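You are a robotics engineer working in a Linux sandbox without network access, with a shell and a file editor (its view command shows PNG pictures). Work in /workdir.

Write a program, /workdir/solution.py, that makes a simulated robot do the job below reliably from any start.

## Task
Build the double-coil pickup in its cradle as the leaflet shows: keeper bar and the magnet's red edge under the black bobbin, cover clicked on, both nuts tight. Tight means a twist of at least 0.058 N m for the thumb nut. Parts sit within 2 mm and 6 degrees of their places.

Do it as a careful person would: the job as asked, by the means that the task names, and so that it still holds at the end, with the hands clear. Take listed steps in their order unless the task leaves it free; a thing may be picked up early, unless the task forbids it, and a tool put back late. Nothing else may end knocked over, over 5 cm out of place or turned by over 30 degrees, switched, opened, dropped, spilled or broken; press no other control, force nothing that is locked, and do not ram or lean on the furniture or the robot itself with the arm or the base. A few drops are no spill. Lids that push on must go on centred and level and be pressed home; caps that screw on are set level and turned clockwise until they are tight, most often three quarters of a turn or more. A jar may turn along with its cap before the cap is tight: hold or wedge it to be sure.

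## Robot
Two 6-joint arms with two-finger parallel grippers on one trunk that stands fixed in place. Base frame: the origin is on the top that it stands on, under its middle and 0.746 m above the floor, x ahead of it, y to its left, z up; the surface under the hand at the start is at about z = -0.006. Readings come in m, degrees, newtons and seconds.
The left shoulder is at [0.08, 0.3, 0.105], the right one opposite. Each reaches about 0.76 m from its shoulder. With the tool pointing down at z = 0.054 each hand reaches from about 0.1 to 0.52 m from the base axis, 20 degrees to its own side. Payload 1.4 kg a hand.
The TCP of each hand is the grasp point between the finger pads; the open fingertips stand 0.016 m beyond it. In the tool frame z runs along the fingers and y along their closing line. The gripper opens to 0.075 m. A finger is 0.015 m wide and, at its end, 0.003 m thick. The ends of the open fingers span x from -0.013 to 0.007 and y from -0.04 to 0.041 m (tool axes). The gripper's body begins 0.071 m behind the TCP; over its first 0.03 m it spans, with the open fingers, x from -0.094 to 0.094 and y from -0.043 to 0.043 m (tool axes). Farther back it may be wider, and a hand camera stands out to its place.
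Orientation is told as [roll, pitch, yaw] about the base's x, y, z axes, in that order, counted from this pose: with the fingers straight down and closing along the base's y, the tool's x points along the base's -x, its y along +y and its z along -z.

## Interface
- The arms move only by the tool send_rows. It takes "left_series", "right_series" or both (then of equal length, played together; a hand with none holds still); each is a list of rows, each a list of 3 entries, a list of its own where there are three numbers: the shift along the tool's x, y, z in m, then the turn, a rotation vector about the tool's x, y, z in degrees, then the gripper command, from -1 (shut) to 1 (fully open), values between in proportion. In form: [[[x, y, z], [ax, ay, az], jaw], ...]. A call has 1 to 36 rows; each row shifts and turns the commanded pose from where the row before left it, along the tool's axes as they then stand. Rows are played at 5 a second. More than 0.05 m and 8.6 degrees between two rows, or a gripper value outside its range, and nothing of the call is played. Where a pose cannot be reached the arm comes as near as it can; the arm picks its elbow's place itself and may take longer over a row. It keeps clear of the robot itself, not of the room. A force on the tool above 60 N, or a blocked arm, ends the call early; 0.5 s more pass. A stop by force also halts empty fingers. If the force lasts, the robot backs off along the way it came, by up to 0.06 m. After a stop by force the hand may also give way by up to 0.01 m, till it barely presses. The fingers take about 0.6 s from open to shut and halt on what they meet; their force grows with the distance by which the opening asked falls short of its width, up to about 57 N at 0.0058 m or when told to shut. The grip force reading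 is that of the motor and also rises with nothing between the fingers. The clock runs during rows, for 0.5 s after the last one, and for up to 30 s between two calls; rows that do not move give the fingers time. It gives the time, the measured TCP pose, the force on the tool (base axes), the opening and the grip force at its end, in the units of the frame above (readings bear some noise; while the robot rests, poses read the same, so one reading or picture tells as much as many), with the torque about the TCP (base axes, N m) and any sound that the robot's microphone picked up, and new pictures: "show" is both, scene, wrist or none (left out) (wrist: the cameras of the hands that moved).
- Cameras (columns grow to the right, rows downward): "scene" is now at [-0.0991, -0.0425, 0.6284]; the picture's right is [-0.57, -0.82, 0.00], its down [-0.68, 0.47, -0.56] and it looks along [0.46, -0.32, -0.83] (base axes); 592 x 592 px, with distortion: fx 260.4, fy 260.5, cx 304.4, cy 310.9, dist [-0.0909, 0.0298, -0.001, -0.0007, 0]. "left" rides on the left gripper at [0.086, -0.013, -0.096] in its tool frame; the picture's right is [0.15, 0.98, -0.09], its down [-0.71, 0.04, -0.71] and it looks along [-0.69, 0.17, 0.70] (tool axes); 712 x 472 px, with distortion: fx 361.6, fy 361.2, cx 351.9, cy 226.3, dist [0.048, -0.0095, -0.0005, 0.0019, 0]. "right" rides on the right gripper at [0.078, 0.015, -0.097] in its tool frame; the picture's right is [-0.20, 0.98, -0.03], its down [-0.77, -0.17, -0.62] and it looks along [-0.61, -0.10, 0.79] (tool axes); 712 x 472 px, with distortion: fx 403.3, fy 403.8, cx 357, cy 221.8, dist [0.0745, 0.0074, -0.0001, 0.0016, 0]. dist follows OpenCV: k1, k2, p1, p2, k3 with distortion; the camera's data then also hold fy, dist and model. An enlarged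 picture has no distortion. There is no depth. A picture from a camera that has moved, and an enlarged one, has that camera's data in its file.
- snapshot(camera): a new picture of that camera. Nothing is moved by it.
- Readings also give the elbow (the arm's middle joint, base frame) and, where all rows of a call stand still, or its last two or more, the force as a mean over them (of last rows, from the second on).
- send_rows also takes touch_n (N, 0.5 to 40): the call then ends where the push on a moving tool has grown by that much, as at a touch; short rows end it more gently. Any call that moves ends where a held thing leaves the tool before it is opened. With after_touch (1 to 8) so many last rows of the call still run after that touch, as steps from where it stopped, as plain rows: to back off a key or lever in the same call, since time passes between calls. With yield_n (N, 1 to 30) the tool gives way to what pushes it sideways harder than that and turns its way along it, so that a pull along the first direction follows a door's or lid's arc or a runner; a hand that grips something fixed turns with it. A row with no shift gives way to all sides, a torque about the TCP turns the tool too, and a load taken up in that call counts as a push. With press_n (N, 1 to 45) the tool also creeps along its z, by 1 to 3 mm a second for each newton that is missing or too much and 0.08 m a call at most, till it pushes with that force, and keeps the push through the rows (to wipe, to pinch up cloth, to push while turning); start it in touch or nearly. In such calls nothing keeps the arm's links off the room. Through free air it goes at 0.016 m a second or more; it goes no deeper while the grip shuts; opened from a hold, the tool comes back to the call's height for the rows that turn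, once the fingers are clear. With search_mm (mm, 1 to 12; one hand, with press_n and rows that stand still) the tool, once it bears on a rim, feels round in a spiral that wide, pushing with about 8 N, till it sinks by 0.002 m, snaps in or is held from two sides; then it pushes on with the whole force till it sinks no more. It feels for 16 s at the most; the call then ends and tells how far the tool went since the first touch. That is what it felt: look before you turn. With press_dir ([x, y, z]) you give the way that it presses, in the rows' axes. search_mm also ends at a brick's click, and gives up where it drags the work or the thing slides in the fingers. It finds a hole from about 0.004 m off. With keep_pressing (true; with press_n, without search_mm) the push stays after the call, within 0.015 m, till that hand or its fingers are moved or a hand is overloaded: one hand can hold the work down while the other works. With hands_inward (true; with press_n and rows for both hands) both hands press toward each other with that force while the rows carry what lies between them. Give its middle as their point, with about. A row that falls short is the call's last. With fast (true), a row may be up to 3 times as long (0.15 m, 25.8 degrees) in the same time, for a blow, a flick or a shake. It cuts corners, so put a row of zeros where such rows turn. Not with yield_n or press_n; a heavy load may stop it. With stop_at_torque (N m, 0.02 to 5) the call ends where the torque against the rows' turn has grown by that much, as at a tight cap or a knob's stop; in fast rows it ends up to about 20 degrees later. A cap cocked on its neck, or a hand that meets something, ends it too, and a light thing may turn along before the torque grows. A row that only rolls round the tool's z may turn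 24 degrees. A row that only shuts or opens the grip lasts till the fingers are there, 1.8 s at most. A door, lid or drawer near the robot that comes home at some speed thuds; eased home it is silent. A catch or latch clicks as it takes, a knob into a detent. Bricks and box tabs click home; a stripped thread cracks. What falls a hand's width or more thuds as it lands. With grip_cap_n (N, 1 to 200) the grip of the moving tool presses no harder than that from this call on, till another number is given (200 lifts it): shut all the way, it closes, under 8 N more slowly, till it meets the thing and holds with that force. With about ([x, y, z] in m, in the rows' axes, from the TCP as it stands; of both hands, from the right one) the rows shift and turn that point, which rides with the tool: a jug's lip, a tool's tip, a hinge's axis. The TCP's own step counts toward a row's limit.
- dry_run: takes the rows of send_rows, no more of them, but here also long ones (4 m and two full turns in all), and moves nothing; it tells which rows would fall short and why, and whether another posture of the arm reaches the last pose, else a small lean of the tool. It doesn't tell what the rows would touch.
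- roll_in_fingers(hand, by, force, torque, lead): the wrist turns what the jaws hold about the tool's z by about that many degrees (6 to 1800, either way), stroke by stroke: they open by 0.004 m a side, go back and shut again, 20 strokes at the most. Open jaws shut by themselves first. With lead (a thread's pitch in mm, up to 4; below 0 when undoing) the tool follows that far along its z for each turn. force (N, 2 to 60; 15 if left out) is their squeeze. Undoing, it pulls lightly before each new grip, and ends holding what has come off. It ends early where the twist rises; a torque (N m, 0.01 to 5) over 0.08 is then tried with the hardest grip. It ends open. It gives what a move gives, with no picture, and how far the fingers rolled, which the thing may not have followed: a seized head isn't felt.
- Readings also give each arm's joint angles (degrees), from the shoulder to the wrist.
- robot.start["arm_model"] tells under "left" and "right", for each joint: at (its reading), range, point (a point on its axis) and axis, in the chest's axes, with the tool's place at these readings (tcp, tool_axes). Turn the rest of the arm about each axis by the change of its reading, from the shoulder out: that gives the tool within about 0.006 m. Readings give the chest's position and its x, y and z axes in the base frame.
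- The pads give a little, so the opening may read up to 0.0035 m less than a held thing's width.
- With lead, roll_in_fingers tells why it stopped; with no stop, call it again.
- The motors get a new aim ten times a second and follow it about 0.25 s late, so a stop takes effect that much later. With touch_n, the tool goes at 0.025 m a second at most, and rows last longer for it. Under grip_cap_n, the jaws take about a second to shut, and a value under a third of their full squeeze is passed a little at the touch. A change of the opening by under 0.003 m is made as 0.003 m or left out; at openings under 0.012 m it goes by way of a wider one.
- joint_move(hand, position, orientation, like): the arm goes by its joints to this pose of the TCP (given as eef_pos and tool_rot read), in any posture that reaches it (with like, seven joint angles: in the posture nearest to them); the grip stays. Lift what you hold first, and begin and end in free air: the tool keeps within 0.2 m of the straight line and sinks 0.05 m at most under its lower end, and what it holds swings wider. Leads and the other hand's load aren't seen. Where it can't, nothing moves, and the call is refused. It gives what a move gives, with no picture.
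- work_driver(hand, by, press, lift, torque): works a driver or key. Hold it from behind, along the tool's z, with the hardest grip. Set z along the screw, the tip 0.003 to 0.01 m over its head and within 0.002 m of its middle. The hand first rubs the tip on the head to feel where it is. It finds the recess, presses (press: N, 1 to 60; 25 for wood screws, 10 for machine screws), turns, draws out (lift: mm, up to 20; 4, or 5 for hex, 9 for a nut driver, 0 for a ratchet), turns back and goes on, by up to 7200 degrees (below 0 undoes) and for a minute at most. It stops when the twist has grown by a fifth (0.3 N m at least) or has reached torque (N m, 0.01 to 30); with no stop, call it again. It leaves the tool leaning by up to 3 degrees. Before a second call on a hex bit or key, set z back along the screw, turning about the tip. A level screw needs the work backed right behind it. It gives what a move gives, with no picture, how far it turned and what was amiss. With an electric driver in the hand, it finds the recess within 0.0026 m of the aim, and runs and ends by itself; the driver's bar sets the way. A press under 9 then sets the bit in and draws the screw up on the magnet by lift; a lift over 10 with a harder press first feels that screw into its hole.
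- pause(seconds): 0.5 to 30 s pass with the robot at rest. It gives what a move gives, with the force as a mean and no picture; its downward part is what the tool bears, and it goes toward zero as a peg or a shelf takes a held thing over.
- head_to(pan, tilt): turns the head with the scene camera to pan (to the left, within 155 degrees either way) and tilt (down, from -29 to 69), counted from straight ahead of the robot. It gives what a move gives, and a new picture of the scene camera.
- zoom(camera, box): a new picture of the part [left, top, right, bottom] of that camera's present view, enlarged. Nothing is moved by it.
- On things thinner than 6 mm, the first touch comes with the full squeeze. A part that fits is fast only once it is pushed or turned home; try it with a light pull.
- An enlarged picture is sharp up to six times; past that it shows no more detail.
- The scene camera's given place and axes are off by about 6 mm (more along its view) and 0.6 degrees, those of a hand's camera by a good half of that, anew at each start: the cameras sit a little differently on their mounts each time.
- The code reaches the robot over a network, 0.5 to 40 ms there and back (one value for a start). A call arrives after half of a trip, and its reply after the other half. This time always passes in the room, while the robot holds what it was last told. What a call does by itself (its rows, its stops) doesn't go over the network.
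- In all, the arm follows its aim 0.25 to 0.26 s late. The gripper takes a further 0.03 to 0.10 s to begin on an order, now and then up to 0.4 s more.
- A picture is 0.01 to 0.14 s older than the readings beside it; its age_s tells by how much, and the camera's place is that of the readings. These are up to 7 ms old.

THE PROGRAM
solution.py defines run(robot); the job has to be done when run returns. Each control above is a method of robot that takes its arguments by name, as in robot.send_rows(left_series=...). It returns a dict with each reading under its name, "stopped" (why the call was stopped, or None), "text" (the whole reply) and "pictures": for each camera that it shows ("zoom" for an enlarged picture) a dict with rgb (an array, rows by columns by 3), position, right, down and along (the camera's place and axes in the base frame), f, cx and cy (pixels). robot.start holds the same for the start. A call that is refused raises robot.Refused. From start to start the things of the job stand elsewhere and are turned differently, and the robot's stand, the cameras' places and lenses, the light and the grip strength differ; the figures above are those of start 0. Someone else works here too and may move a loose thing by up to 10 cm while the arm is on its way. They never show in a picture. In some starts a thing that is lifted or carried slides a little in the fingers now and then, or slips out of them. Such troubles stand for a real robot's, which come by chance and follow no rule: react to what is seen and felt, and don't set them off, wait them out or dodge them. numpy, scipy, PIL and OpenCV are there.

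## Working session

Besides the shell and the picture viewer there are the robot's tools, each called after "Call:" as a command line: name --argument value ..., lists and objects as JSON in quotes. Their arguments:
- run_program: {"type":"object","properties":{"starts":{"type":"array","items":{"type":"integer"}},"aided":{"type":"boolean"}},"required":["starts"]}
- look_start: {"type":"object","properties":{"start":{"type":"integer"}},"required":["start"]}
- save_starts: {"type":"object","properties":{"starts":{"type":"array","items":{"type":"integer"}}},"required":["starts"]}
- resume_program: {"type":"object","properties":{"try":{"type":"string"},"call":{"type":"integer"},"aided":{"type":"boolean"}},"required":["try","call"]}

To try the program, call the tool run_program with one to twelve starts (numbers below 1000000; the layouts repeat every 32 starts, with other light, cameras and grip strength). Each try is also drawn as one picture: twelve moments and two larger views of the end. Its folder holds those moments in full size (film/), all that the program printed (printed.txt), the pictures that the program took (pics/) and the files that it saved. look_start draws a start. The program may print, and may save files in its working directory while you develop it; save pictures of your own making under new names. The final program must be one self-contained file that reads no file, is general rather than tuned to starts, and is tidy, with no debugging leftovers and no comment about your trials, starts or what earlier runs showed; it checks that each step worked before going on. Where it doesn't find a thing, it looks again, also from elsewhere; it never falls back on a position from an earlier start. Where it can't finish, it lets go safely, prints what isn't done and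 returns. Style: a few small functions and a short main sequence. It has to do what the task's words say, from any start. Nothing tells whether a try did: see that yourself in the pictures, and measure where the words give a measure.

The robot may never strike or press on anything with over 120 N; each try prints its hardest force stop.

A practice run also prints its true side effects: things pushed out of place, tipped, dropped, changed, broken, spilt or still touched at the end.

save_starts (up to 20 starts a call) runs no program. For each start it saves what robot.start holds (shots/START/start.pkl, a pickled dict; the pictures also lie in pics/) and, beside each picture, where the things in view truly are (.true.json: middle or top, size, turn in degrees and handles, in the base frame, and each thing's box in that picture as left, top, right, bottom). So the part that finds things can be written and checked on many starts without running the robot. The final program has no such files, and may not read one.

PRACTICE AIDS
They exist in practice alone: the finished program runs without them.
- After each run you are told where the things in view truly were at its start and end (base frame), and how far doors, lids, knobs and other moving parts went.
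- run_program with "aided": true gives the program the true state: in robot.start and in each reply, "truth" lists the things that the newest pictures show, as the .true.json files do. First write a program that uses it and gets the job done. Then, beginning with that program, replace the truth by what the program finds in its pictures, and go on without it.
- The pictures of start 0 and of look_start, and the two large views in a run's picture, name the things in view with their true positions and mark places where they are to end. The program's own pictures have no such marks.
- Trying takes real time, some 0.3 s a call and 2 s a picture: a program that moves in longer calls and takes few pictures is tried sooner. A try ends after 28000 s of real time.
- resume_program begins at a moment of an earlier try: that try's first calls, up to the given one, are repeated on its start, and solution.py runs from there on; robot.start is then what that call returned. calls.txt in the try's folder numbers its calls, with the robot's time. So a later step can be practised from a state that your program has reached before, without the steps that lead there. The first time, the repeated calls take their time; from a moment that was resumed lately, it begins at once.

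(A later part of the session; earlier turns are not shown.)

Call:
run_program --starts '[67]' --aided true

```text
start 67: the program ran to its end; ended at 24 s after 6 calls; force stops 0; side effects: none; picture: runs/032_start67/film.png
truly, at the start (base frame, m): maple spacer middle [0.259, -0.189, 0.015], turned -76.0 degrees; steel keeper bar middle [0.311, -0.177, 0.015], turned 86.0 degrees; bar magnet middle [0.363, -0.177, 0.015], turned 101.0 degrees; black bobbin middle [0.428, -0.026, -0.001], turned 97.0 degrees; cream bobbin middle [0.309, -0.036, 0.012], turned 40.0 degrees; mounting ring middle [0.305, -0.441, 0.016], turned -101.0 degrees; pickup cover middle [0.222, -0.465, 0.001], turned 93.0 degrees; control plate leaflet middle [0.509, 0.313, 0.117], turned -83.0 degrees; alloy jig middle [0.257, 0.282, 0.016], turned -83.0 degrees; control plate work board middle [0.257, 0.282, 0.007], turned -83.0 degrees; folded red t-shirt middle [0.254, -0.781, 0.023], turned -82.0 degrees; folded red t-shirt middle [0.27, -0.774, 0.002], turned -84.0 degrees; black dome knob middle [0.317, 0.121, 0.023], turned -83.0 degrees; brass control plate middle [0.281, 0.482, 0.015], turned -83.0 degrees; large ring nut middle [0.23, 0.14, 0.017], turned -83.0 degrees; cream dome knob middle [0.324, 0.066, 0.023], turned -83.0 degrees
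truly, at the end (base frame, m): maple spacer middle [0.259, -0.189, 0.015], turned -76.0 degrees; steel keeper bar middle [0.311, -0.177, 0.015], turned 86.0 degrees; bar magnet middle [0.363, -0.177, 0.015], turned 101.0 degrees; black bobbin middle [0.428, -0.026, -0.001], turned 97.0 degrees; cream bobbin middle [0.309, -0.036, 0.012], turned 40.0 degrees; mounting ring middle [0.305, -0.441, 0.016], turned -101.0 degrees; height sleeve middle [0.297, -0.542, 0.021], turned -83.0 degrees; height sleeve middle [0.339, -0.537, 0.021], turned -83.0 degrees; pickup cover middle [0.222, -0.465, 0.001], turned 93.0 degrees; thumb nut middle [0.381, -0.532, 0.018], turned -99.0 degrees; thumb nut middle [0.424, -0.526, 0.018], turned 27.0 degrees; small black ring nut middle [0.237, 0.089, 0.017], turned -83.0 degrees; pickup base plate middle [0.331, -0.304, 0.031], turned -83.0 degrees; humbucker work board middle [0.331, -0.304, 0.008], turned -83.0 degrees; cream dome knob middle [0.324, 0.066, 0.023], turned -83.0 degrees; black dome knob middle [0.317, 0.121, 0.023], turned -83.0 degrees
[101.31  -5.53 122.08  77.04 107.74  -6.64] [[60.0, -300.0, 64.0], [56.0, -280.0, 105.0], [61.0, -305.0, 368.0], [13.0, -64.0, 312.0], [9.0, -43.0, 231.0], [28.0, -87.0, 207.0]] [[-148.0, 173.0], [-88.0, 118.0], [2.0, 175.0], [-88.0, 88.0], [2.0, 178.0], [-118.0, 118.0]]
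no 0
no -20
no -40
```

```bash
cd /workdir && wc -l src/* && ls
```

```text
   87 src/a_geometry.py
  164 src/b_shapes.py
   97 src/b_things.py
  183 src/c_vision.py
  251 src/d_arm.py
   90 src/e_search.py
  255 src/f_bench.py
  243 src/g_job.py
  193 src/h_build.py
   16 src/i_run.py
 1579 total
L
M
P
S
T2
build.py
dbg.py
dev.py
e.py
e_collect.py
e_fric.py
e_hard.py
e_probe.py
e_round.py
exp_lib.py
m1.py
m2.py
m3.py
m4.py
m5.py
m6.py
mont.py
pics
runs
shots
solution.py
src
start0
sub.py
t1.py
t2.py
t3.py
t4.py
t5.py
tmp
```

```bash
cd /workdir && cat src/a_geometry.py src/b_shapes.py src/b_things.py
```

```text
"""Builds the double-coil pickup in its cradle. Lengths are in mm, angles in degrees.

Every thing is known by a model of its edges. Fitting the models to the pictures tells where the
parts lie, how they sit in the fingers and where the hand truly is over the cradle.
"""
import copy
from collections import Counter, defaultdict
from contextlib import suppress
from dataclasses import dataclass, replace
from typing import Callable

import cv2
import numpy as np
from scipy.optimize import least_squares
from scipy.spatial import ConvexHull
from scipy.spatial.transform import Rotation

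RANDOM = np.random.default_rng(0)


class Trouble(Exception):
    """A step did not work."""


# ---------------------------------------------------------------- poses

def pose(place=(0, 0, 0), axes=np.eye(3)):
    T = np.eye(4)
    T[:3, :3], T[:3, 3] = axes, place
    return T


def shift(x=0.0, y=0.0, z=0.0):
    return pose((x, y, z))


def turn(x=0.0, y=0.0, z=0.0):
    return pose(axes=cv2.Rodrigues(np.radians([x, y, z]))[0])


def offset(six):
    """The pose made of a shift and a rotation vector."""
    return shift(*six[:3]) @ turn(*six[3:])


def six_of(T):
    return np.r_[T[:3, 3], Rotation.from_matrix(T[:3, :3]).as_rotvec(degrees=True)]


def inv(T):
    return pose(-T[:3, :3].T @ T[:3, 3], T[:3, :3].T)


def carry(T, points):
    return np.asarray(points) @ T[:3, :3].T + T[:3, 3]


def gap(A, B):
    """Shift and turn that lead from pose A to pose B, in the axes that both are given in."""
    return np.r_[B[:3, 3] - A[:3, 3], six_of(B @ inv(A))[3:]]


def moved(T, six):
    """Pose T shifted, and turned about its own origin, in the axes that it is given in."""
    return pose(T[:3, 3] + six[:3], turn(*six[3:])[:3, :3] @ T[:3, :3])


def norm(v):
    return np.linalg.norm(v, axis=-1)


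def wrap(angle, period=360):
    return (angle + period / 2) % period - period / 2


def yaw_of(T):
    return np.degrees(np.arctan2(T[1, 0], T[0, 0]))


def tilt_of(T):
    return np.degrees(np.arccos(np.clip(T[2, 2], -1, 1)))


def box(T, length, width, low=0.0, high=0.0):
    return carry(T, [(a * length / 2, b * width / 2, z) for a in (-1, 1) for b in (-1, 1) for z in (low, high)])


# ---------------------------------------------------------------- edge models

class Prism:
    """An upright prism over a rectangle with round corners; without height, a mark on a face."""

    def __init__(self, length, width, radius, low, high, x=0.0, y=0.0, rims=(0, 1), bevel=0.0):
        self.low, self.high, self.rims, self.bevel = low, high, rims, bevel
        self.middle, self.radius = np.array([x, y]), radius
        self.core = np.array([length / 2 - radius, width / 2 - radius])
        angles = np.radians(np.add.outer([0, 90, 180, 270], np.linspace(0.01, 89.99, 9))).ravel()
        self.outward = np.c_[np.cos(angles), np.sin(angles)]
        self.outline = self.middle + np.sign(self.outward) * self.core + radius * self.outward

    def rim(self, top, spacing):
        """Rows of point, direction, the two adjoining faces' normals and the bevel along one rim."""
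        loop = np.vstack([self.outline, self.outline[:1]])
        normals = np.vstack([self.outward, self.outward[:1]])
        run = np.r_[0, np.cumsum(norm(np.diff(loop, axis=0)))]
        count = max(10, int(run[-1] / spacing))
        at = (np.arange(count) + 0.5) * run[-1] / count
        x, y, nx, ny = (np.interp(at, run, column) for column in np.c_[loop, normals].T)
        zero, z, up = 0 * x, self.high if top else self.low, 1 if top else -1
        side = float(self.high > self.low)
        return np.c_[x, y, zero + z, -ny, nx, zero, zero, zero, zero + up, nx * side, ny * side, zero,
                     zero + self.bevel]

    def flanks(self, eye, spacing):
        """Rows of point and direction along the two upright lines that bound it for an eye."""
        toward, rays = self.middle - eye[:2], self.outline - eye[:2]
        bearing = np.arctan2(rays @ [-toward[1], toward[0]], rays @ toward)
        count = int((self.high - self.low) / spacing) if np.ptp(bearing) < 3 else 0
        heights = self.low + (np.arange(count) + 0.5) * (self.high - self.low) / max(count, 1)
        ends = self.outline[[bearing.argmin(), bearing.argmax()]]
        return np.array([[*xy, z, 0, 0, 1] for xy in ends for z in heights]).reshape(-1, 6)

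    def planes(self):
        angles = np.radians(np.arange(0, 360, 22.5 if self.radius > 1 else 90))
        n = np.c_[np.cos(angles), np.sin(angles)]
        sides = np.c_[n, 0 * angles, n @ self.middle + np.abs(n) @ self.core + self.radius]
        return np.vstack([sides, [0, 0, 1, self.high], [0, 0, -1, -self.low]])


def rod(diameter, low, high, x=0.0, y=0.0, **details):
    return Prism(diameter, diameter, diameter / 2, low, high, x, y, **details)


def spot(diameter, z, x=0.0, y=0.0, top=1):
    return rod(diameter, z, z, x, y, rims=(top,))


def hull(points):
    return np.unique(ConvexHull(points).equations.round(6), axis=0) * [1, 1, 1, -1]


def hidden_by(planes, points, eye, margin):
    """Which points a convex body, grown by a margin, hides from an eye."""
    outside = points @ planes[:, :3].T - planes[:, 3] - margin
    rate = (eye - points) @ planes[:, :3].T + 1e-12
    cross = -outside / rate
    enter = np.where(rate < 0, cross, 0).max(axis=1)
    leave = np.where(rate > 0, cross, 1).min(axis=1)
    return np.maximum(enter, 0) < np.minimum(leave, 1)


class Solid:
    """Convex bodies, each given by its planes."""

    scale = 1.0

    def __init__(self, bodies):
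        self.bodies = bodies

    def hides(self, points, eye, margin):
        return np.any([hidden_by(body, points / self.scale, eye / self.scale, margin) for body in self.bodies], axis=0)

    def clearance(self, points):
        """About how far each point is outside; below zero, how far inside."""
        return np.min([np.max(points @ b[:, :3].T - b[:, 3] * self.scale, axis=-1) for b in self.bodies], axis=0)


class Shape(Solid):
    """Prisms and marks that make up one thing. All things of the job share one measured scale."""

    def __init__(self, prisms, spacing=1.5):
        self.spacing = spacing
        self.solids = [p for p in prisms if p.high > p.low]
        self.rims = np.vstack([p.rim(top, spacing) for p in prisms for top in p.rims])
        super().__init__([p.planes() for p in self.solids])

    def resized(self, scale):
        other = copy.copy(self)
        other.scale = scale
        return other

    def points(self, T):
        return carry(T, self.rims[:, :3] * self.scale)

    def edges(self, eye):
        """Points and directions of the edges that an eye sees, all in the thing's own frame."""
        rays = eye / self.scale - self.rims[:, :3]
        face, side, bevel = self.rims[:, 6:9], self.rims[:, 9:12], self.rims[:, 12:]
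        on_face, on_side = (np.sum(rays * n, 1, keepdims=True) for n in (face, side))
        crest = np.where((on_face > 0) & (on_side > 0), face + side, np.abs(on_side) * face + np.abs(on_face) * side)
        inset = bevel * (crest / (norm(crest)[:, None] + 1e-9) - face - side)
        grazing = np.where(norm(side) > 0, 0, 0.2 * norm(rays))
        rims = np.c_[self.rims[:, :6], inset][np.maximum(on_face, on_side)[:, 0] > grazing]
        flanks = np.vstack([p.flanks(eye / self.scale, self.spacing * 0.6) for p in self.solids])
        rows = np.vstack([rims, np.c_[flanks, 0 * flanks[:, :3]]])
        rows = rows[~self.hides(rows[:, :3] * self.scale, eye, -0.25)]
        return (rows[:, :3] + rows[:, 6:]) * self.scale, rows[:, 3:6]


class Group:
    """Several things, each with its pose, seen as one."""

    def __init__(self, members):
        self.members = members

    def hides(self, points, eye, margin):
        return np.any([shape.hides(carry(inv(T), points), carry(inv(T), eye), margin) for shape, T in self.members], 0)

    def clearance(self, points):
        return np.min([shape.clearance(carry(inv(T), points)) for shape, T in self.members], axis=0)

    def edges(self, eye):
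        rows = []
        for shape, T in self.members:
            points, directions = shape.edges(carry(inv(T), eye))
            rows.append(np.c_[carry(T, points), directions @ T[:3, :3].T])
        rows = np.vstack(rows)
        return np.hsplit(rows[~self.hides(rows[:, :3], eye, -0.25)], 2)


class Fingers(Solid):
    """The gripper in the hand's frame: origin between the fingertips, z up, x away from the camera."""

    SECTIONS = ((0, -6, 6, 2.8), (25, -6, 25, 7.2), (48, -6, 44, 16.5), (75, -8, 85, 28))
    UNSEEN_TIP = 1.45
    BULK = np.array([(x, part * y, z) for part in np.linspace(-1, 1, 9) for x, y, z in (
        (45, 45, 34), (57, 45, 43), (70, 45, 52), (82, 45, 61), (95, 45, 70), (115, 35, 180), (90, 35, 260),
        (-10, 45, 87), (-65, 25, 88), (-80, 25, 88), (-95, 25, 88), (-105, 25, 130))])

    def __init__(self, opening):
        self.half = opening / 2
        rings = np.array([[(x, self.half + y, z + self.UNSEEN_TIP) for x in (front, back) for y in (0, thickness)]
                          for z, front, back, thickness in self.SECTIONS])
        chunks = [rings[i:i + 2].reshape(-1, 3) * [1, side, 1] for side in (-1, 1) for i in range(3)]
        chunks.append(np.array([(x, y, z) for x in (-12, 95) for y in (-50, 50) for z in (87, 130)]))
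        super().__init__([hull(chunk) for chunk in chunks])
        ridges = np.vstack([np.linspace(a, b, 6).reshape(-1, 3) for a, b in zip(rings, rings[1:])])
        self.skin = np.vstack([ridges * [1, side, 1] for side in (-1, 1)]) - [0, 0, self.UNSEEN_TIP]

    def edges(self, eye):
        outer = [((-6, 3.18, 2), (-6, 6.76, 22), 20), ((-6, 7.35, 26), (-6, 12.24, 38), 10),
                 ((-6, 0.6, 0), (-6, 2.2, 0), 5)]
        inner = [((-4, 0, 0), (3, 0, 0), 8), ((7.33, 0, 2), (22.8, 0, 22), 20)]
        rows = []
        for side in (-1, 1):
            for a, b, count in outer + (inner if side * eye[1] < self.half - 2 else []):
                a, b = (np.array([a, b]) + [0, self.half - 0.06, self.UNSEEN_TIP]) * [1, side, 1]
                rows.append(np.c_[np.linspace(a, b, count), np.tile((b - a) / norm(b - a), (count, 1))])
        return np.hsplit(np.vstack(rows), 2)


# ---------------------------------------------------------------- the things, at their nominal size

# The cradle's frame: origin on its top, x along it to the robot's right, y away from the robot.
TABLE, BOARD, RESTS, FOOT, PLATE, PIN_TOP, SCREW_TOP = -24.0, -10.0, -3.0, 1.8, 8.8, 18.0, 29.2
PIN_X, PIN_Y, SCREW_X = 22.05, 9.33, 42.62
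WOOD = np.array([190, 158, 115])
BOTH = (-1, 1)
BAR_RESTS, RING_REST = ((-130, -60), (-130, -5), (-130, 52)), (142, -42)
STANDS = tuple((240, y) for y in (-66, -22, 22, 66))

BASE_PRISMS = ([Prism(70.65, 39.98, 0.3, 7.3, PLATE, rims=(1,)), Prism(95, 12.7, 0.3, 0, FOOT, rims=(1,))]
               + [rod(3, FOOT, SCREW_TOP, a * SCREW_X, rims=(1,), bevel=0.6) for a in BOTH]
               + [rod(2.3, PLATE, PIN_TOP, a * PIN_X, b * PIN_Y, rims=(1,), bevel=0.6) for a in BOTH for b in BOTH]
               + [Prism(12.7, 6.8, 0.2, 0, 4.2, a * 43.7, b * 10.5, rims=()) for a in BOTH for b in BOTH])
CRADLE_PRISMS = BASE_PRISMS + [Prism(124.5, 64.4, 2, -9, 0, bevel=1.15)]
BASE, CRADLE = Shape(BASE_PRISMS, 1), Shape(CRADLE_PRISMS)
WORK_BOARD = Shape([Prism(560, 200, 8, TABLE, BOARD, bevel=1.5)] + CRADLE_PRISMS
                   + [Prism(6, 26, 0.3, BOARD, RESTS, x + a * 18, y, rims=()) for x, y in BAR_RESTS for a in BOTH]
                   + [Prism(6.5, 56, 0.3, BOARD, RESTS, RING_REST[0] + a * 41, RING_REST[1], rims=()) for a in BOTH]
                   + [rod(10, BOARD, RESTS, x, y, rims=()) for x, y in STANDS], 4)
NEXT_BOARD = Shape([Prism(560, 200, 8, 0, 14, bevel=1.5)] + [rod(20, 14, 39, x, 40, rims=()) for x in (171, 226)]
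                   + [rod(18, 14, 28, x, -46, rims=()) for x in (140, 192, 245)], 4)
LEAFLET_CORNER = Group([(Shape([Prism(330, 200, 0.1, -1, 0, 165, 100, rims=(1,))], 3), turn(x=70))])
LEAFLET = Solid([hull([(x, y, z) for x in (-4, 455) for y, z in ((-4, 0), (100, 290), (210, 0))])])
BIN = Solid([hull(box(shift(480, 260), 400, 280, 0, 130))])
TABLE_TOP = Solid([np.array([[0.0, 0, 1, 0]])])
ROBOT_FEET = Solid([hull(box(shift(60, y), 95, 225, -30, 18)) for y in (-300, 300)]
                   + [hull(box(shift(60, y), 90, 90, 0, 140)) for y in (-300, 300)]
                   + [hull(box(shift(), 105, 105, -30, 40)), hull(box(shift(), 60, 60, 0, 110))])

BAR = Shape([Prism(62, 5.5, 0.6, 0, 3.2, bevel=0.3)] + [spot(3.35, 3.2, a * PIN_X) for a in BOTH], 0.8)
MAGNET = Shape([Prism(60, 12.05, 0.2, 0, 3.2), Prism(60, 3.1, 0.01, 3.2, 3.2, y=4.48, rims=(1,))], 1)
BOBBIN = Shape(
    [Prism(67.25, 17.65, 8.8, z, z + 1.85) for z in (0, 9.4)] + [Prism(65.7, 16, 7.9, 1, 10, rims=())]
    + [spot(3.25, 11.25 * top, a * PIN_X, top=top) for a in BOTH for top in (0, 1)]
    + [spot(4.65, 11.5, 11 * k - 27.5) for k in range(6)], 1.2)
COVER = Shape([Prism(70.7, 40.05, 2.5, 0, 16.1, bevel=0.15)]
              + [Prism(62.05, 11.95, 5.96, 16.1, 16.1, y=a * 9.3, rims=(1,)) for a in BOTH])
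RING = Shape([Prism(100, 50, 3.7, 0, 5, bevel=0.6), Prism(72.6, 42, 2.2, 5, 5, rims=(1,))]
             + [spot(4.25, 5, a * SCREW_X) for a in BOTH])
SLEEVE = Shape([rod(8.05, 0.45, 14.4)] + [spot(d, 15 * top, top=top) for d in (3.85, 6.9) for top in (0, 1)], 0.7)
NUT = Shape([rod(12.3, 3.7, 9.5, rims=(0,)), spot(11.4, 10), spot(3.7, 10), rod(7.9, 0, 3.7, rims=(0,)),
             spot(3.7, 0, top=0)], 0.7)


@dataclass(eq=False)
class Part:
    name: str
    shape: Shape
    size: tuple
    tint: Callable              # tells its colour, given in Lab, from that of like things
    at: tuple                   # its place on the cradle
    hold: float                 # the height on it for the fingertips
    entry: float                # the height over the cradle at which it first meets its guides,
    seat: float                 # at which it ends,
    floor: float                # and down to which the fingertips can follow it
    faces: tuple = (0,)         # the turns about its x axis at which it can lie
    twin: tuple = None          # a half turn that leaves its outline the same, but not the part
    pushers: float = None       # the opening at which the fingertips can press on it
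    rests: tuple = ()           # the board's rests for parts of its kind

    @property
    def round(self):
        return self.size[0] == self.size[1]

    @property
    def middle(self):
        return shift(z=self.size[2] / 2 * Shape.scale)

    def corners(self, T, margin=0.0):
        length, width, height = np.array(self.size) * Shape.scale
        return box(T, length + 2 * margin, width + 2 * margin, -margin / 2, height + margin / 2)


KEEPER = Part("keeper bar", BAR, (62, 5.5, 3.2), lambda L, a, b: L > 35 and a < 20, (0, PIN_Y),
              hold=-1.2, entry=PIN_TOP, seat=PLATE, floor=PLATE + 0.6, faces=(0, 90), pushers=0, rests=BAR_RESTS)
SPACER = replace(KEEPER, name="maple spacer", at=(0, -PIN_Y))
BAR_MAGNET = Part("magnet", MAGNET, (60, 12, 3.2), lambda L, a, b: a > 20, (0, 0),
                  hold=-0.3, entry=12, seat=PLATE, floor=11.8, twin=(0, 0, 180), pushers=0, rests=BAR_RESTS)
BLACK_BOBBIN = Part("black bobbin", BOBBIN, (67.25, 17.65, 11.25), lambda L, a, b: L < 46, (0, PIN_Y),
                    hold=3, entry=PIN_TOP, seat=12, floor=12.5, faces=(0, 90, 180), twin=(0, 180, 0), pushers=0)
CREAM_BOBBIN = replace(BLACK_BOBBIN, name="cream bobbin", tint=lambda L, a, b: L > 52, at=(0, -PIN_Y),
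                       hold=7.3, floor=23.5)
PICKUP_COVER = Part("cover", COVER, (70.7, 40, 16.1), lambda L, a, b: a < 15, (0, 0),
                    hold=6, entry=23.4, seat=PLATE, floor=PLATE, pushers=32)
LEFT_SLEEVE = Part("left sleeve", SLEEVE, (8, 8, 15), lambda L, a, b: a > 20, (-SCREW_X, 0),
                   hold=7, entry=SCREW_TOP, seat=FOOT, floor=27, faces=(0, 90), rests=STANDS)
RIGHT_SLEEVE = replace(LEFT_SLEEVE, name="right sleeve", at=(SCREW_X, 0))
MOUNTING_RING = Part("mounting ring", RING, (100, 50, 5), lambda L, a, b: L < 52, (0, 0),
                     hold=-1.5, entry=SCREW_TOP, seat=16.8, floor=PLATE, pushers=44, rests=(RING_REST,))
LEFT_NUT = Part("left nut", NUT, (12, 12, 10), lambda L, a, b: b > 25 and a < 18, (-SCREW_X, 0),
                hold=4.5, entry=SCREW_TOP, seat=21.8, floor=26, faces=(0, 90, 180), twin=(0, 180, 0), rests=STANDS)
RIGHT_NUT = replace(LEFT_NUT, name="right nut", at=(SCREW_X, 0))
PARTS = [KEEPER, SPACER, BAR_MAGNET, BLACK_BOBBIN, CREAM_BOBBIN, PICKUP_COVER, LEFT_SLEEVE, RIGHT_SLEEVE,
         MOUNTING_RING, LEFT_NUT, RIGHT_NUT]
```

```bash
cd /workdir && cat src/d_arm.py
```

```text
# ---------------------------------------------------------------- the arms

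JOINTS = [0, 1, 3, 4, 5, 6]
TOOL_DOWN = np.diag([-1.0, 1.0, -1.0])
HAND_IN_TOOL = pose((1, 0, 16), TOOL_DOWN)
WIDE_OPEN = 75.0
TOUCH = 2.8


class Arm:
    """One arm. `read` is the hand's pose by the motors, `aim` the commanded one, `hand` the true one."""

    def __init__(self, robot, side):
        self.robot, self.side = robot, side
        model, chest = robot.start["arm_model"][side], np.array(robot.start["chest position"])
        self.rest, self.limits, self.axes = (np.array(model[key])[JOINTS] for key in ("at", "range", "axis"))
        self.axes /= norm(self.axes)[:, None]
        self.pivots = (np.array(model["point"])[JOINTS] + chest) * 1000
        axes = Rotation.from_matrix(np.transpose(model["tool_axes"])).as_matrix()
        self.home = pose((model["tcp"] + chest) * 1000, axes) @ HAND_IN_TOOL
        self.errors, self.trim, self.droop = np.zeros(21), np.zeros(6), np.zeros(6)
        self.jaw, self.drag, self.heard_snap, self.sights = WIDE_OPEN, 0.5, False, []
        self.note(robot.start)
        self.aim = self.read
        self.plain = robot.start["pictures"][side]
        self.camera = inv(self.read) @ View(self.plain).camera

    def note(self, reply):
        self.reply = reply
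        axes = Rotation.from_euler("xyz", reply[self.side + "_tool_rot"], degrees=True).as_matrix() @ TOOL_DOWN
        self.read = pose(np.array(reply[self.side + "_eef_pos"]) * 1000, axes) @ HAND_IN_TOOL
        self.angles = np.array(reply[self.side + "_joint angles"])[JOINTS]
        self.opening = reply[self.side + "_gripper_width"] * 1000
        self.push = reply[self.side + "_contact_force"][2] - self.drag
        self.heard_snap |= any(sound in reply["text"] for sound in ("snap", "click"))

    def chain(self, angles):
        """The hand's pose, and a point and the direction of each joint's axis."""
        T, pivots, axes = np.eye(4), [], []
        for pivot, axis, angle in zip(self.pivots, self.axes, angles - self.rest):
            pivots.append(carry(T, pivot))
            axes.append(T[:3, :3] @ axis)
            R = cv2.Rodrigues(axis * np.radians(angle))[0]
            T = T @ pose(pivot - R @ pivot, R)
        return T @ self.home, np.array(pivots), np.array(axes)

    def truly(self, read, angles, errors):
        """Where the hand is, given the joints' offsets and sag, the hand's seat and the stand's pose."""
        T, pivots, axes = self.chain(angles)
        weight = np.sum(np.cross((3 * pivots[5] + T[:3, 3]) / 4 - pivots, [0, 0, -1]) * axes, axis=1) / 300
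        bent = self.chain(angles + errors[:6] + np.r_[0, errors[6:10], 0] * weight)[0]
        stand = shift(*self.pivots[0] + errors[18:21]) @ turn(*errors[16:18]) @ shift(*-self.pivots[0])
        return stand @ bent @ inv(T) @ read @ offset(errors[10:16])

    @property
    def hand(self):
        return moved(self.truly(self.read, self.angles, self.errors), self.trim)

    def bulk(self):
        hand, pivots, _ = self.chain(self.angles)
        knots = [box(shift(*point), 80, 80, -40, 40) for point in (*pivots[1:], carry(hand, (-70, 0, 90)))]
        return Solid([hull(np.vstack(pair)) for pair in zip(knots, knots[1:])])

    def bearing(self, T):
        return np.degrees(np.arctan2(*(T[:2, 3] - self.pivots[0, :2])[::-1]))

    def distance(self, T):
        return norm(T[:2, 3] - self.pivots[0, :2])

    def around(self, bearing, distance, height):
        return shift(*self.pivots[0, :2]) @ turn(z=bearing) @ shift(distance, 0, height)

    def drawn_in(self, T, distance):
        """Pose T, no farther than a distance from the arm's upright axis."""
        return shift(*carry(turn(z=self.bearing(T)), [min(0, distance - self.distance(T)), 0, 0])) @ T

    def posture(self, T, margin=2.0):
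        """Joint readings at which the hand is truly at T, or None if that is out of reach."""
        swing = self.bearing(T) - self.bearing(self.home)
        roll = wrap(yaw_of(T) - yaw_of(self.home) - swing)
        angles = np.array([self.rest[0] + swing * self.axes[0, 2], 10, 105, 65, 90,
                           self.rest[5] + roll * np.sign(self.axes[5, 2])])
        goal = T
        for step in range(14):
            at, pivots, axes = self.chain(angles)
            if step in (4, 6):
                goal = T @ inv(moved(self.truly(at, angles, self.errors), self.trim)) @ at
            miss = gap(at, goal)
            if step > 6 and norm(miss) < 0.05:
                angles[5] = wrap(angles[5])
                inside = np.all((angles > self.limits[:, 0] + margin) & (angles < self.limits[:, 1] - margin))
                return angles if inside and angles[2] > 22 else None
            J = np.r_[np.radians(np.cross(axes, at[:3, 3] - pivots)).T, axes.T]
            change = np.linalg.solve(J.T @ J + 1e-4 * np.eye(6), J.T @ miss)
            angles = angles + change * min(1, 25 / np.abs(change).max(initial=1e-9))
        return None

    def within_reach(self, T):
        """Pose T, with the fingers leaning outward as far as the arm needs."""
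        a = np.radians(self.bearing(T))
        for lean in range(0, 61, 4):
            leaning = moved(T, np.array([0, 0, 0, np.sin(a), -np.cos(a), 0]) * lean)
            if self.posture(leaning) is not None:
                return leaning
        raise Trouble("a place is out of reach")

    def rows_to(self, aims, stride, swing):
        """Rows through the aims, rounded as the robot takes them, and the aim at which they end."""
        rows, at = [], self.aim @ inv(HAND_IN_TOOL)
        for aim in aims:
            start, way = at, gap(at, aim @ inv(HAND_IN_TOOL))
            count = int(max(norm(way[:3]) / stride, norm(way[3:]) / swing)) + 1
            for k in range(1, count + 1):
                step = six_of(inv(at) @ moved(start, way * k / count))
                step = np.r_[step[:3].round(1), step[3:].round(2)]
                rows.append([(step[:3] / 1000).tolist(), step[3:].tolist(), 2 * self.jaw / WIDE_OPEN - 1])
                at = at @ offset(step)
        return rows, at @ HAND_IN_TOOL

    def play(self, aims, stride=25.0, **options):
        rows, end = self.rows_to(aims, stride, 25.0 if options.get("fast") else 8.4)
        for first in range(0, len(rows), 36):
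            self.note(self.robot.send_rows(**{self.side + "_series": rows[first:first + 36]}, **options))
            DBG.move(self, end)  #D
            if self.reply["stopped"]:
                self.aim = self.read
                raise Trouble(self.reply["stopped"])
        fell_short = "short" in self.reply["text"] or norm(gap(self.read, end)[3:]) > 12
        self.aim = self.read if fell_short else end

    def way_to(self, targets, pace=8.0):
        """Postures and commanded poses through the targets: by the joints, but level between their heights."""
        way, angles, height = [], self.angles + self.droop, self.aim[2, 3]
        for target in targets:
            goal = self.posture(target, margin=0.5)
            if goal is None:
                raise Trouble("a place is out of reach")
            goal = np.clip(goal + self.droop, *(self.limits + [0.5, -0.5]).T)
            end, count = self.chain(goal)[0], int(np.abs(goal - angles).max() / pace) + 1
            for part in np.arange(1, count + 1) / count:
                between = angles + part * (goal - angles)
                aim = self.chain(between)[0]
                aim[2, 3] = height + part * (end[2, 3] - height)
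                way.append((between, aim))
            angles, height = goal, end[2, 3]
        return way

    def follow(self, targets, stride=40.0, wobble=False, **options):
        angles, aims = zip(*self.way_to(targets, 24.0 if options.get("fast") else 8.0))
        self.play([*aims, *(self.wobbling(aims[-1]) if wobble else aims[-1:])], stride, **options)
        return angles[-1]

    def go(self, *targets, **options):
        """Move through free air, and learn from it how far the joints hang behind their commands."""
        self.droop += 0.5 * (np.clip(self.follow(targets, **options) - self.angles, -2.5, 2.5) - self.droop)

    def run_in(self, target):
        """Come down slowly through free air, and note what the force reads as without a touch."""
        self.go(self.within_reach(target), stride=7, wobble=True)
        self.drag += 0.5 * (np.clip(self.push + self.drag, 0, 8) - self.drag)

    def wobbling(self, aim):
        """A fading wobble about the fingertips: it leaves each joint in the middle of its friction."""
        axis = carry(turn(z=self.bearing(aim)), (1, 1, 0))
        return [moved(aim, np.r_[0, 0, 0, angle * axis]) for angle in (0.6, -0.5, 0.35, -0.18, 0)]

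    def nudge(self, six):
        self.play(self.wobbling(moved(self.aim, np.array(six, float))), 4.5)

    def steer(self, target, rise):
        """One small step up or down, correcting the hand's place and turn but never straining sideways."""
        strain = gap(self.chain(self.angles + self.droop)[0], self.aim)
        most = np.maximum(np.abs(strain), 3.5)
        step = np.clip(strain + gap(self.hand, target) * [0.7, 0.7, 0, 0.5, 0.5, 0.5], -most, most) - strain
        self.nudge(np.r_[step[:2], rise, step[3:]])

    def settle(self, target, within=0.6, height=0.5):
        """Creep on against the joints' friction until the hand is at the target or stands on something."""
        for k in range(14):
            miss = gap(self.hand, target)
            rise = 0.0 if self.push > TOUCH and miss[2] < 0 else miss[2]
            if norm(miss[:2]) < within and abs(rise) < height and norm(miss[3:]) < within:
                break
            self.steer(target, 0.8 * rise)
        DBG.log('settle', k, miss[:3])  #D

    def sink(self, target, push=TOUCH, step=1.2):
        """Go down to the target in small steps. False if something holds the hand up before."""
        for _ in range(60):
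            left, lag = self.hand[2, 3] - target[2, 3], gap(self.aim, self.read)[2]
            if left < 0.3 or self.push > push or lag > push * (1 + push / 25):
                break
            self.steer(target, -min(step, left + 0.2))
        return left < 0.3

    def open_to(self, width):
        self.jaw = min(width, WIDE_OPEN)
        self.play([self.aim] * 2)

    def grip(self, force):
        self.jaw = 0.0
        self.play([self.aim] * 3, grip_cap_n=force)

    def look(self, points, most=3.5):
        """A picture by the hand's camera, enlarged onto the given points."""
        camera = self.hand @ self.camera
        view = View(self.robot.zoom(camera=self.side, box=frame(self.plain, camera, points, most))["pictures"]["zoom"])
        view.camera = camera
        view.blockers = [(Fingers(self.opening), self.hand, 0.8)]
        return view

    def learn_fingers(self):
        """Find the camera's place on the hand from how it sees the open fingers."""
        view = self.look(box(self.hand, 24, 105, -3, 25))
        view.blockers, fingers = [], Fingers(self.opening)
        fit = locate(view, fingers, self.hand, [5, 5, 5, 0.1, 0.1, 0.1], 4, 800)
        DBG.log('fingers', fit.share, six_of(inv(self.hand) @ fit.T)); DBG.pic('fingers', view, [(fingers, fit.T)])  #D
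        if fit.share > 0.4:
            self.camera = inv(fit.T) @ view.camera



    def learn_errors(self, cradle, touching=False):
        """Look at the cradle, and fit the arm's errors and the things' scale to all such looks so far."""
        view, fits = self.look(box(cradle, *np.array([145, 85]) + 50 / (1 + len(self.sights)) ** 2, -10, 20)), []
        for width in np.array([1, 1.5, 2, 3, 3, 3]) * (1 if len(self.sights) < 3 else 0.5):
            rough = locate(view, CRADLE, cradle, width * np.array([7, 7, 5, 1.5, 1.5, 2]), 1, 1000)
            fits.append(refine(view, CRADLE, rough.T, [10] * 6))
            if fits[-1].share > 0.6:
                break
        fit = best(fits)
        DBG.pic('sight', view, [(CRADLE, fit.T)], '%.2f' % fit.share); DBG.keep('sight', view, guess=cradle); DBG.log('sight', np.array([f.share for f in fits]), fit.count, six_of(inv(cradle) @ fit.T).round(1))  #D
        if fit.share < 0.4 or fit.count < 200:
            return
        if touching:
            fit = locate(view, BASE, fit.T, [0.5, 0.5, 0.1, 0.05, 0.05, 0.5])
        seen = inv(view.camera) @ fit.T
        self.sights.append((self.read, self.angles, pose(seen[:3, 3] / Shape.scale, seen[:3, :3]), touching))
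        doubts = np.r_[3, 2, 2, 2, 2, 3, 0.5, 0.5, 2, 1.5, 1, 1, 1, 0.25, 0.25, 0.25, 1, 1, 20, 20, 20]

        def misfit(x):
            rows = [x[:21] / doubts, [(x[21] - Shape.scale) / (0.03 if self.side == "right" else 0.0001)]]
            for read, angles, seen, touch in self.sights:
                in_hand = self.camera @ pose(seen[:3, 3] * x[21], seen[:3, :3])
                rows.append(gap(cradle, self.truly(read, angles, x) @ in_hand) / [0.5, 0.5, 0.3, 0.15, 0.15, 0.2])
                rows.append([touch * (inv(in_hand)[2, 3] - PLATE * x[21]) / 0.1])
            return np.concatenate(rows)

        x = least_squares(misfit, np.r_[self.errors, Shape.scale], x_scale="jac", max_nfev=12).x
        self.errors, Shape.scale = x[:21], x[21]
        DBG.log('  cost', np.sum(misfit(x) ** 2) / 2, 'scale %.4f' % x[21], x[:21].round(1) if touching else '')  #D
```

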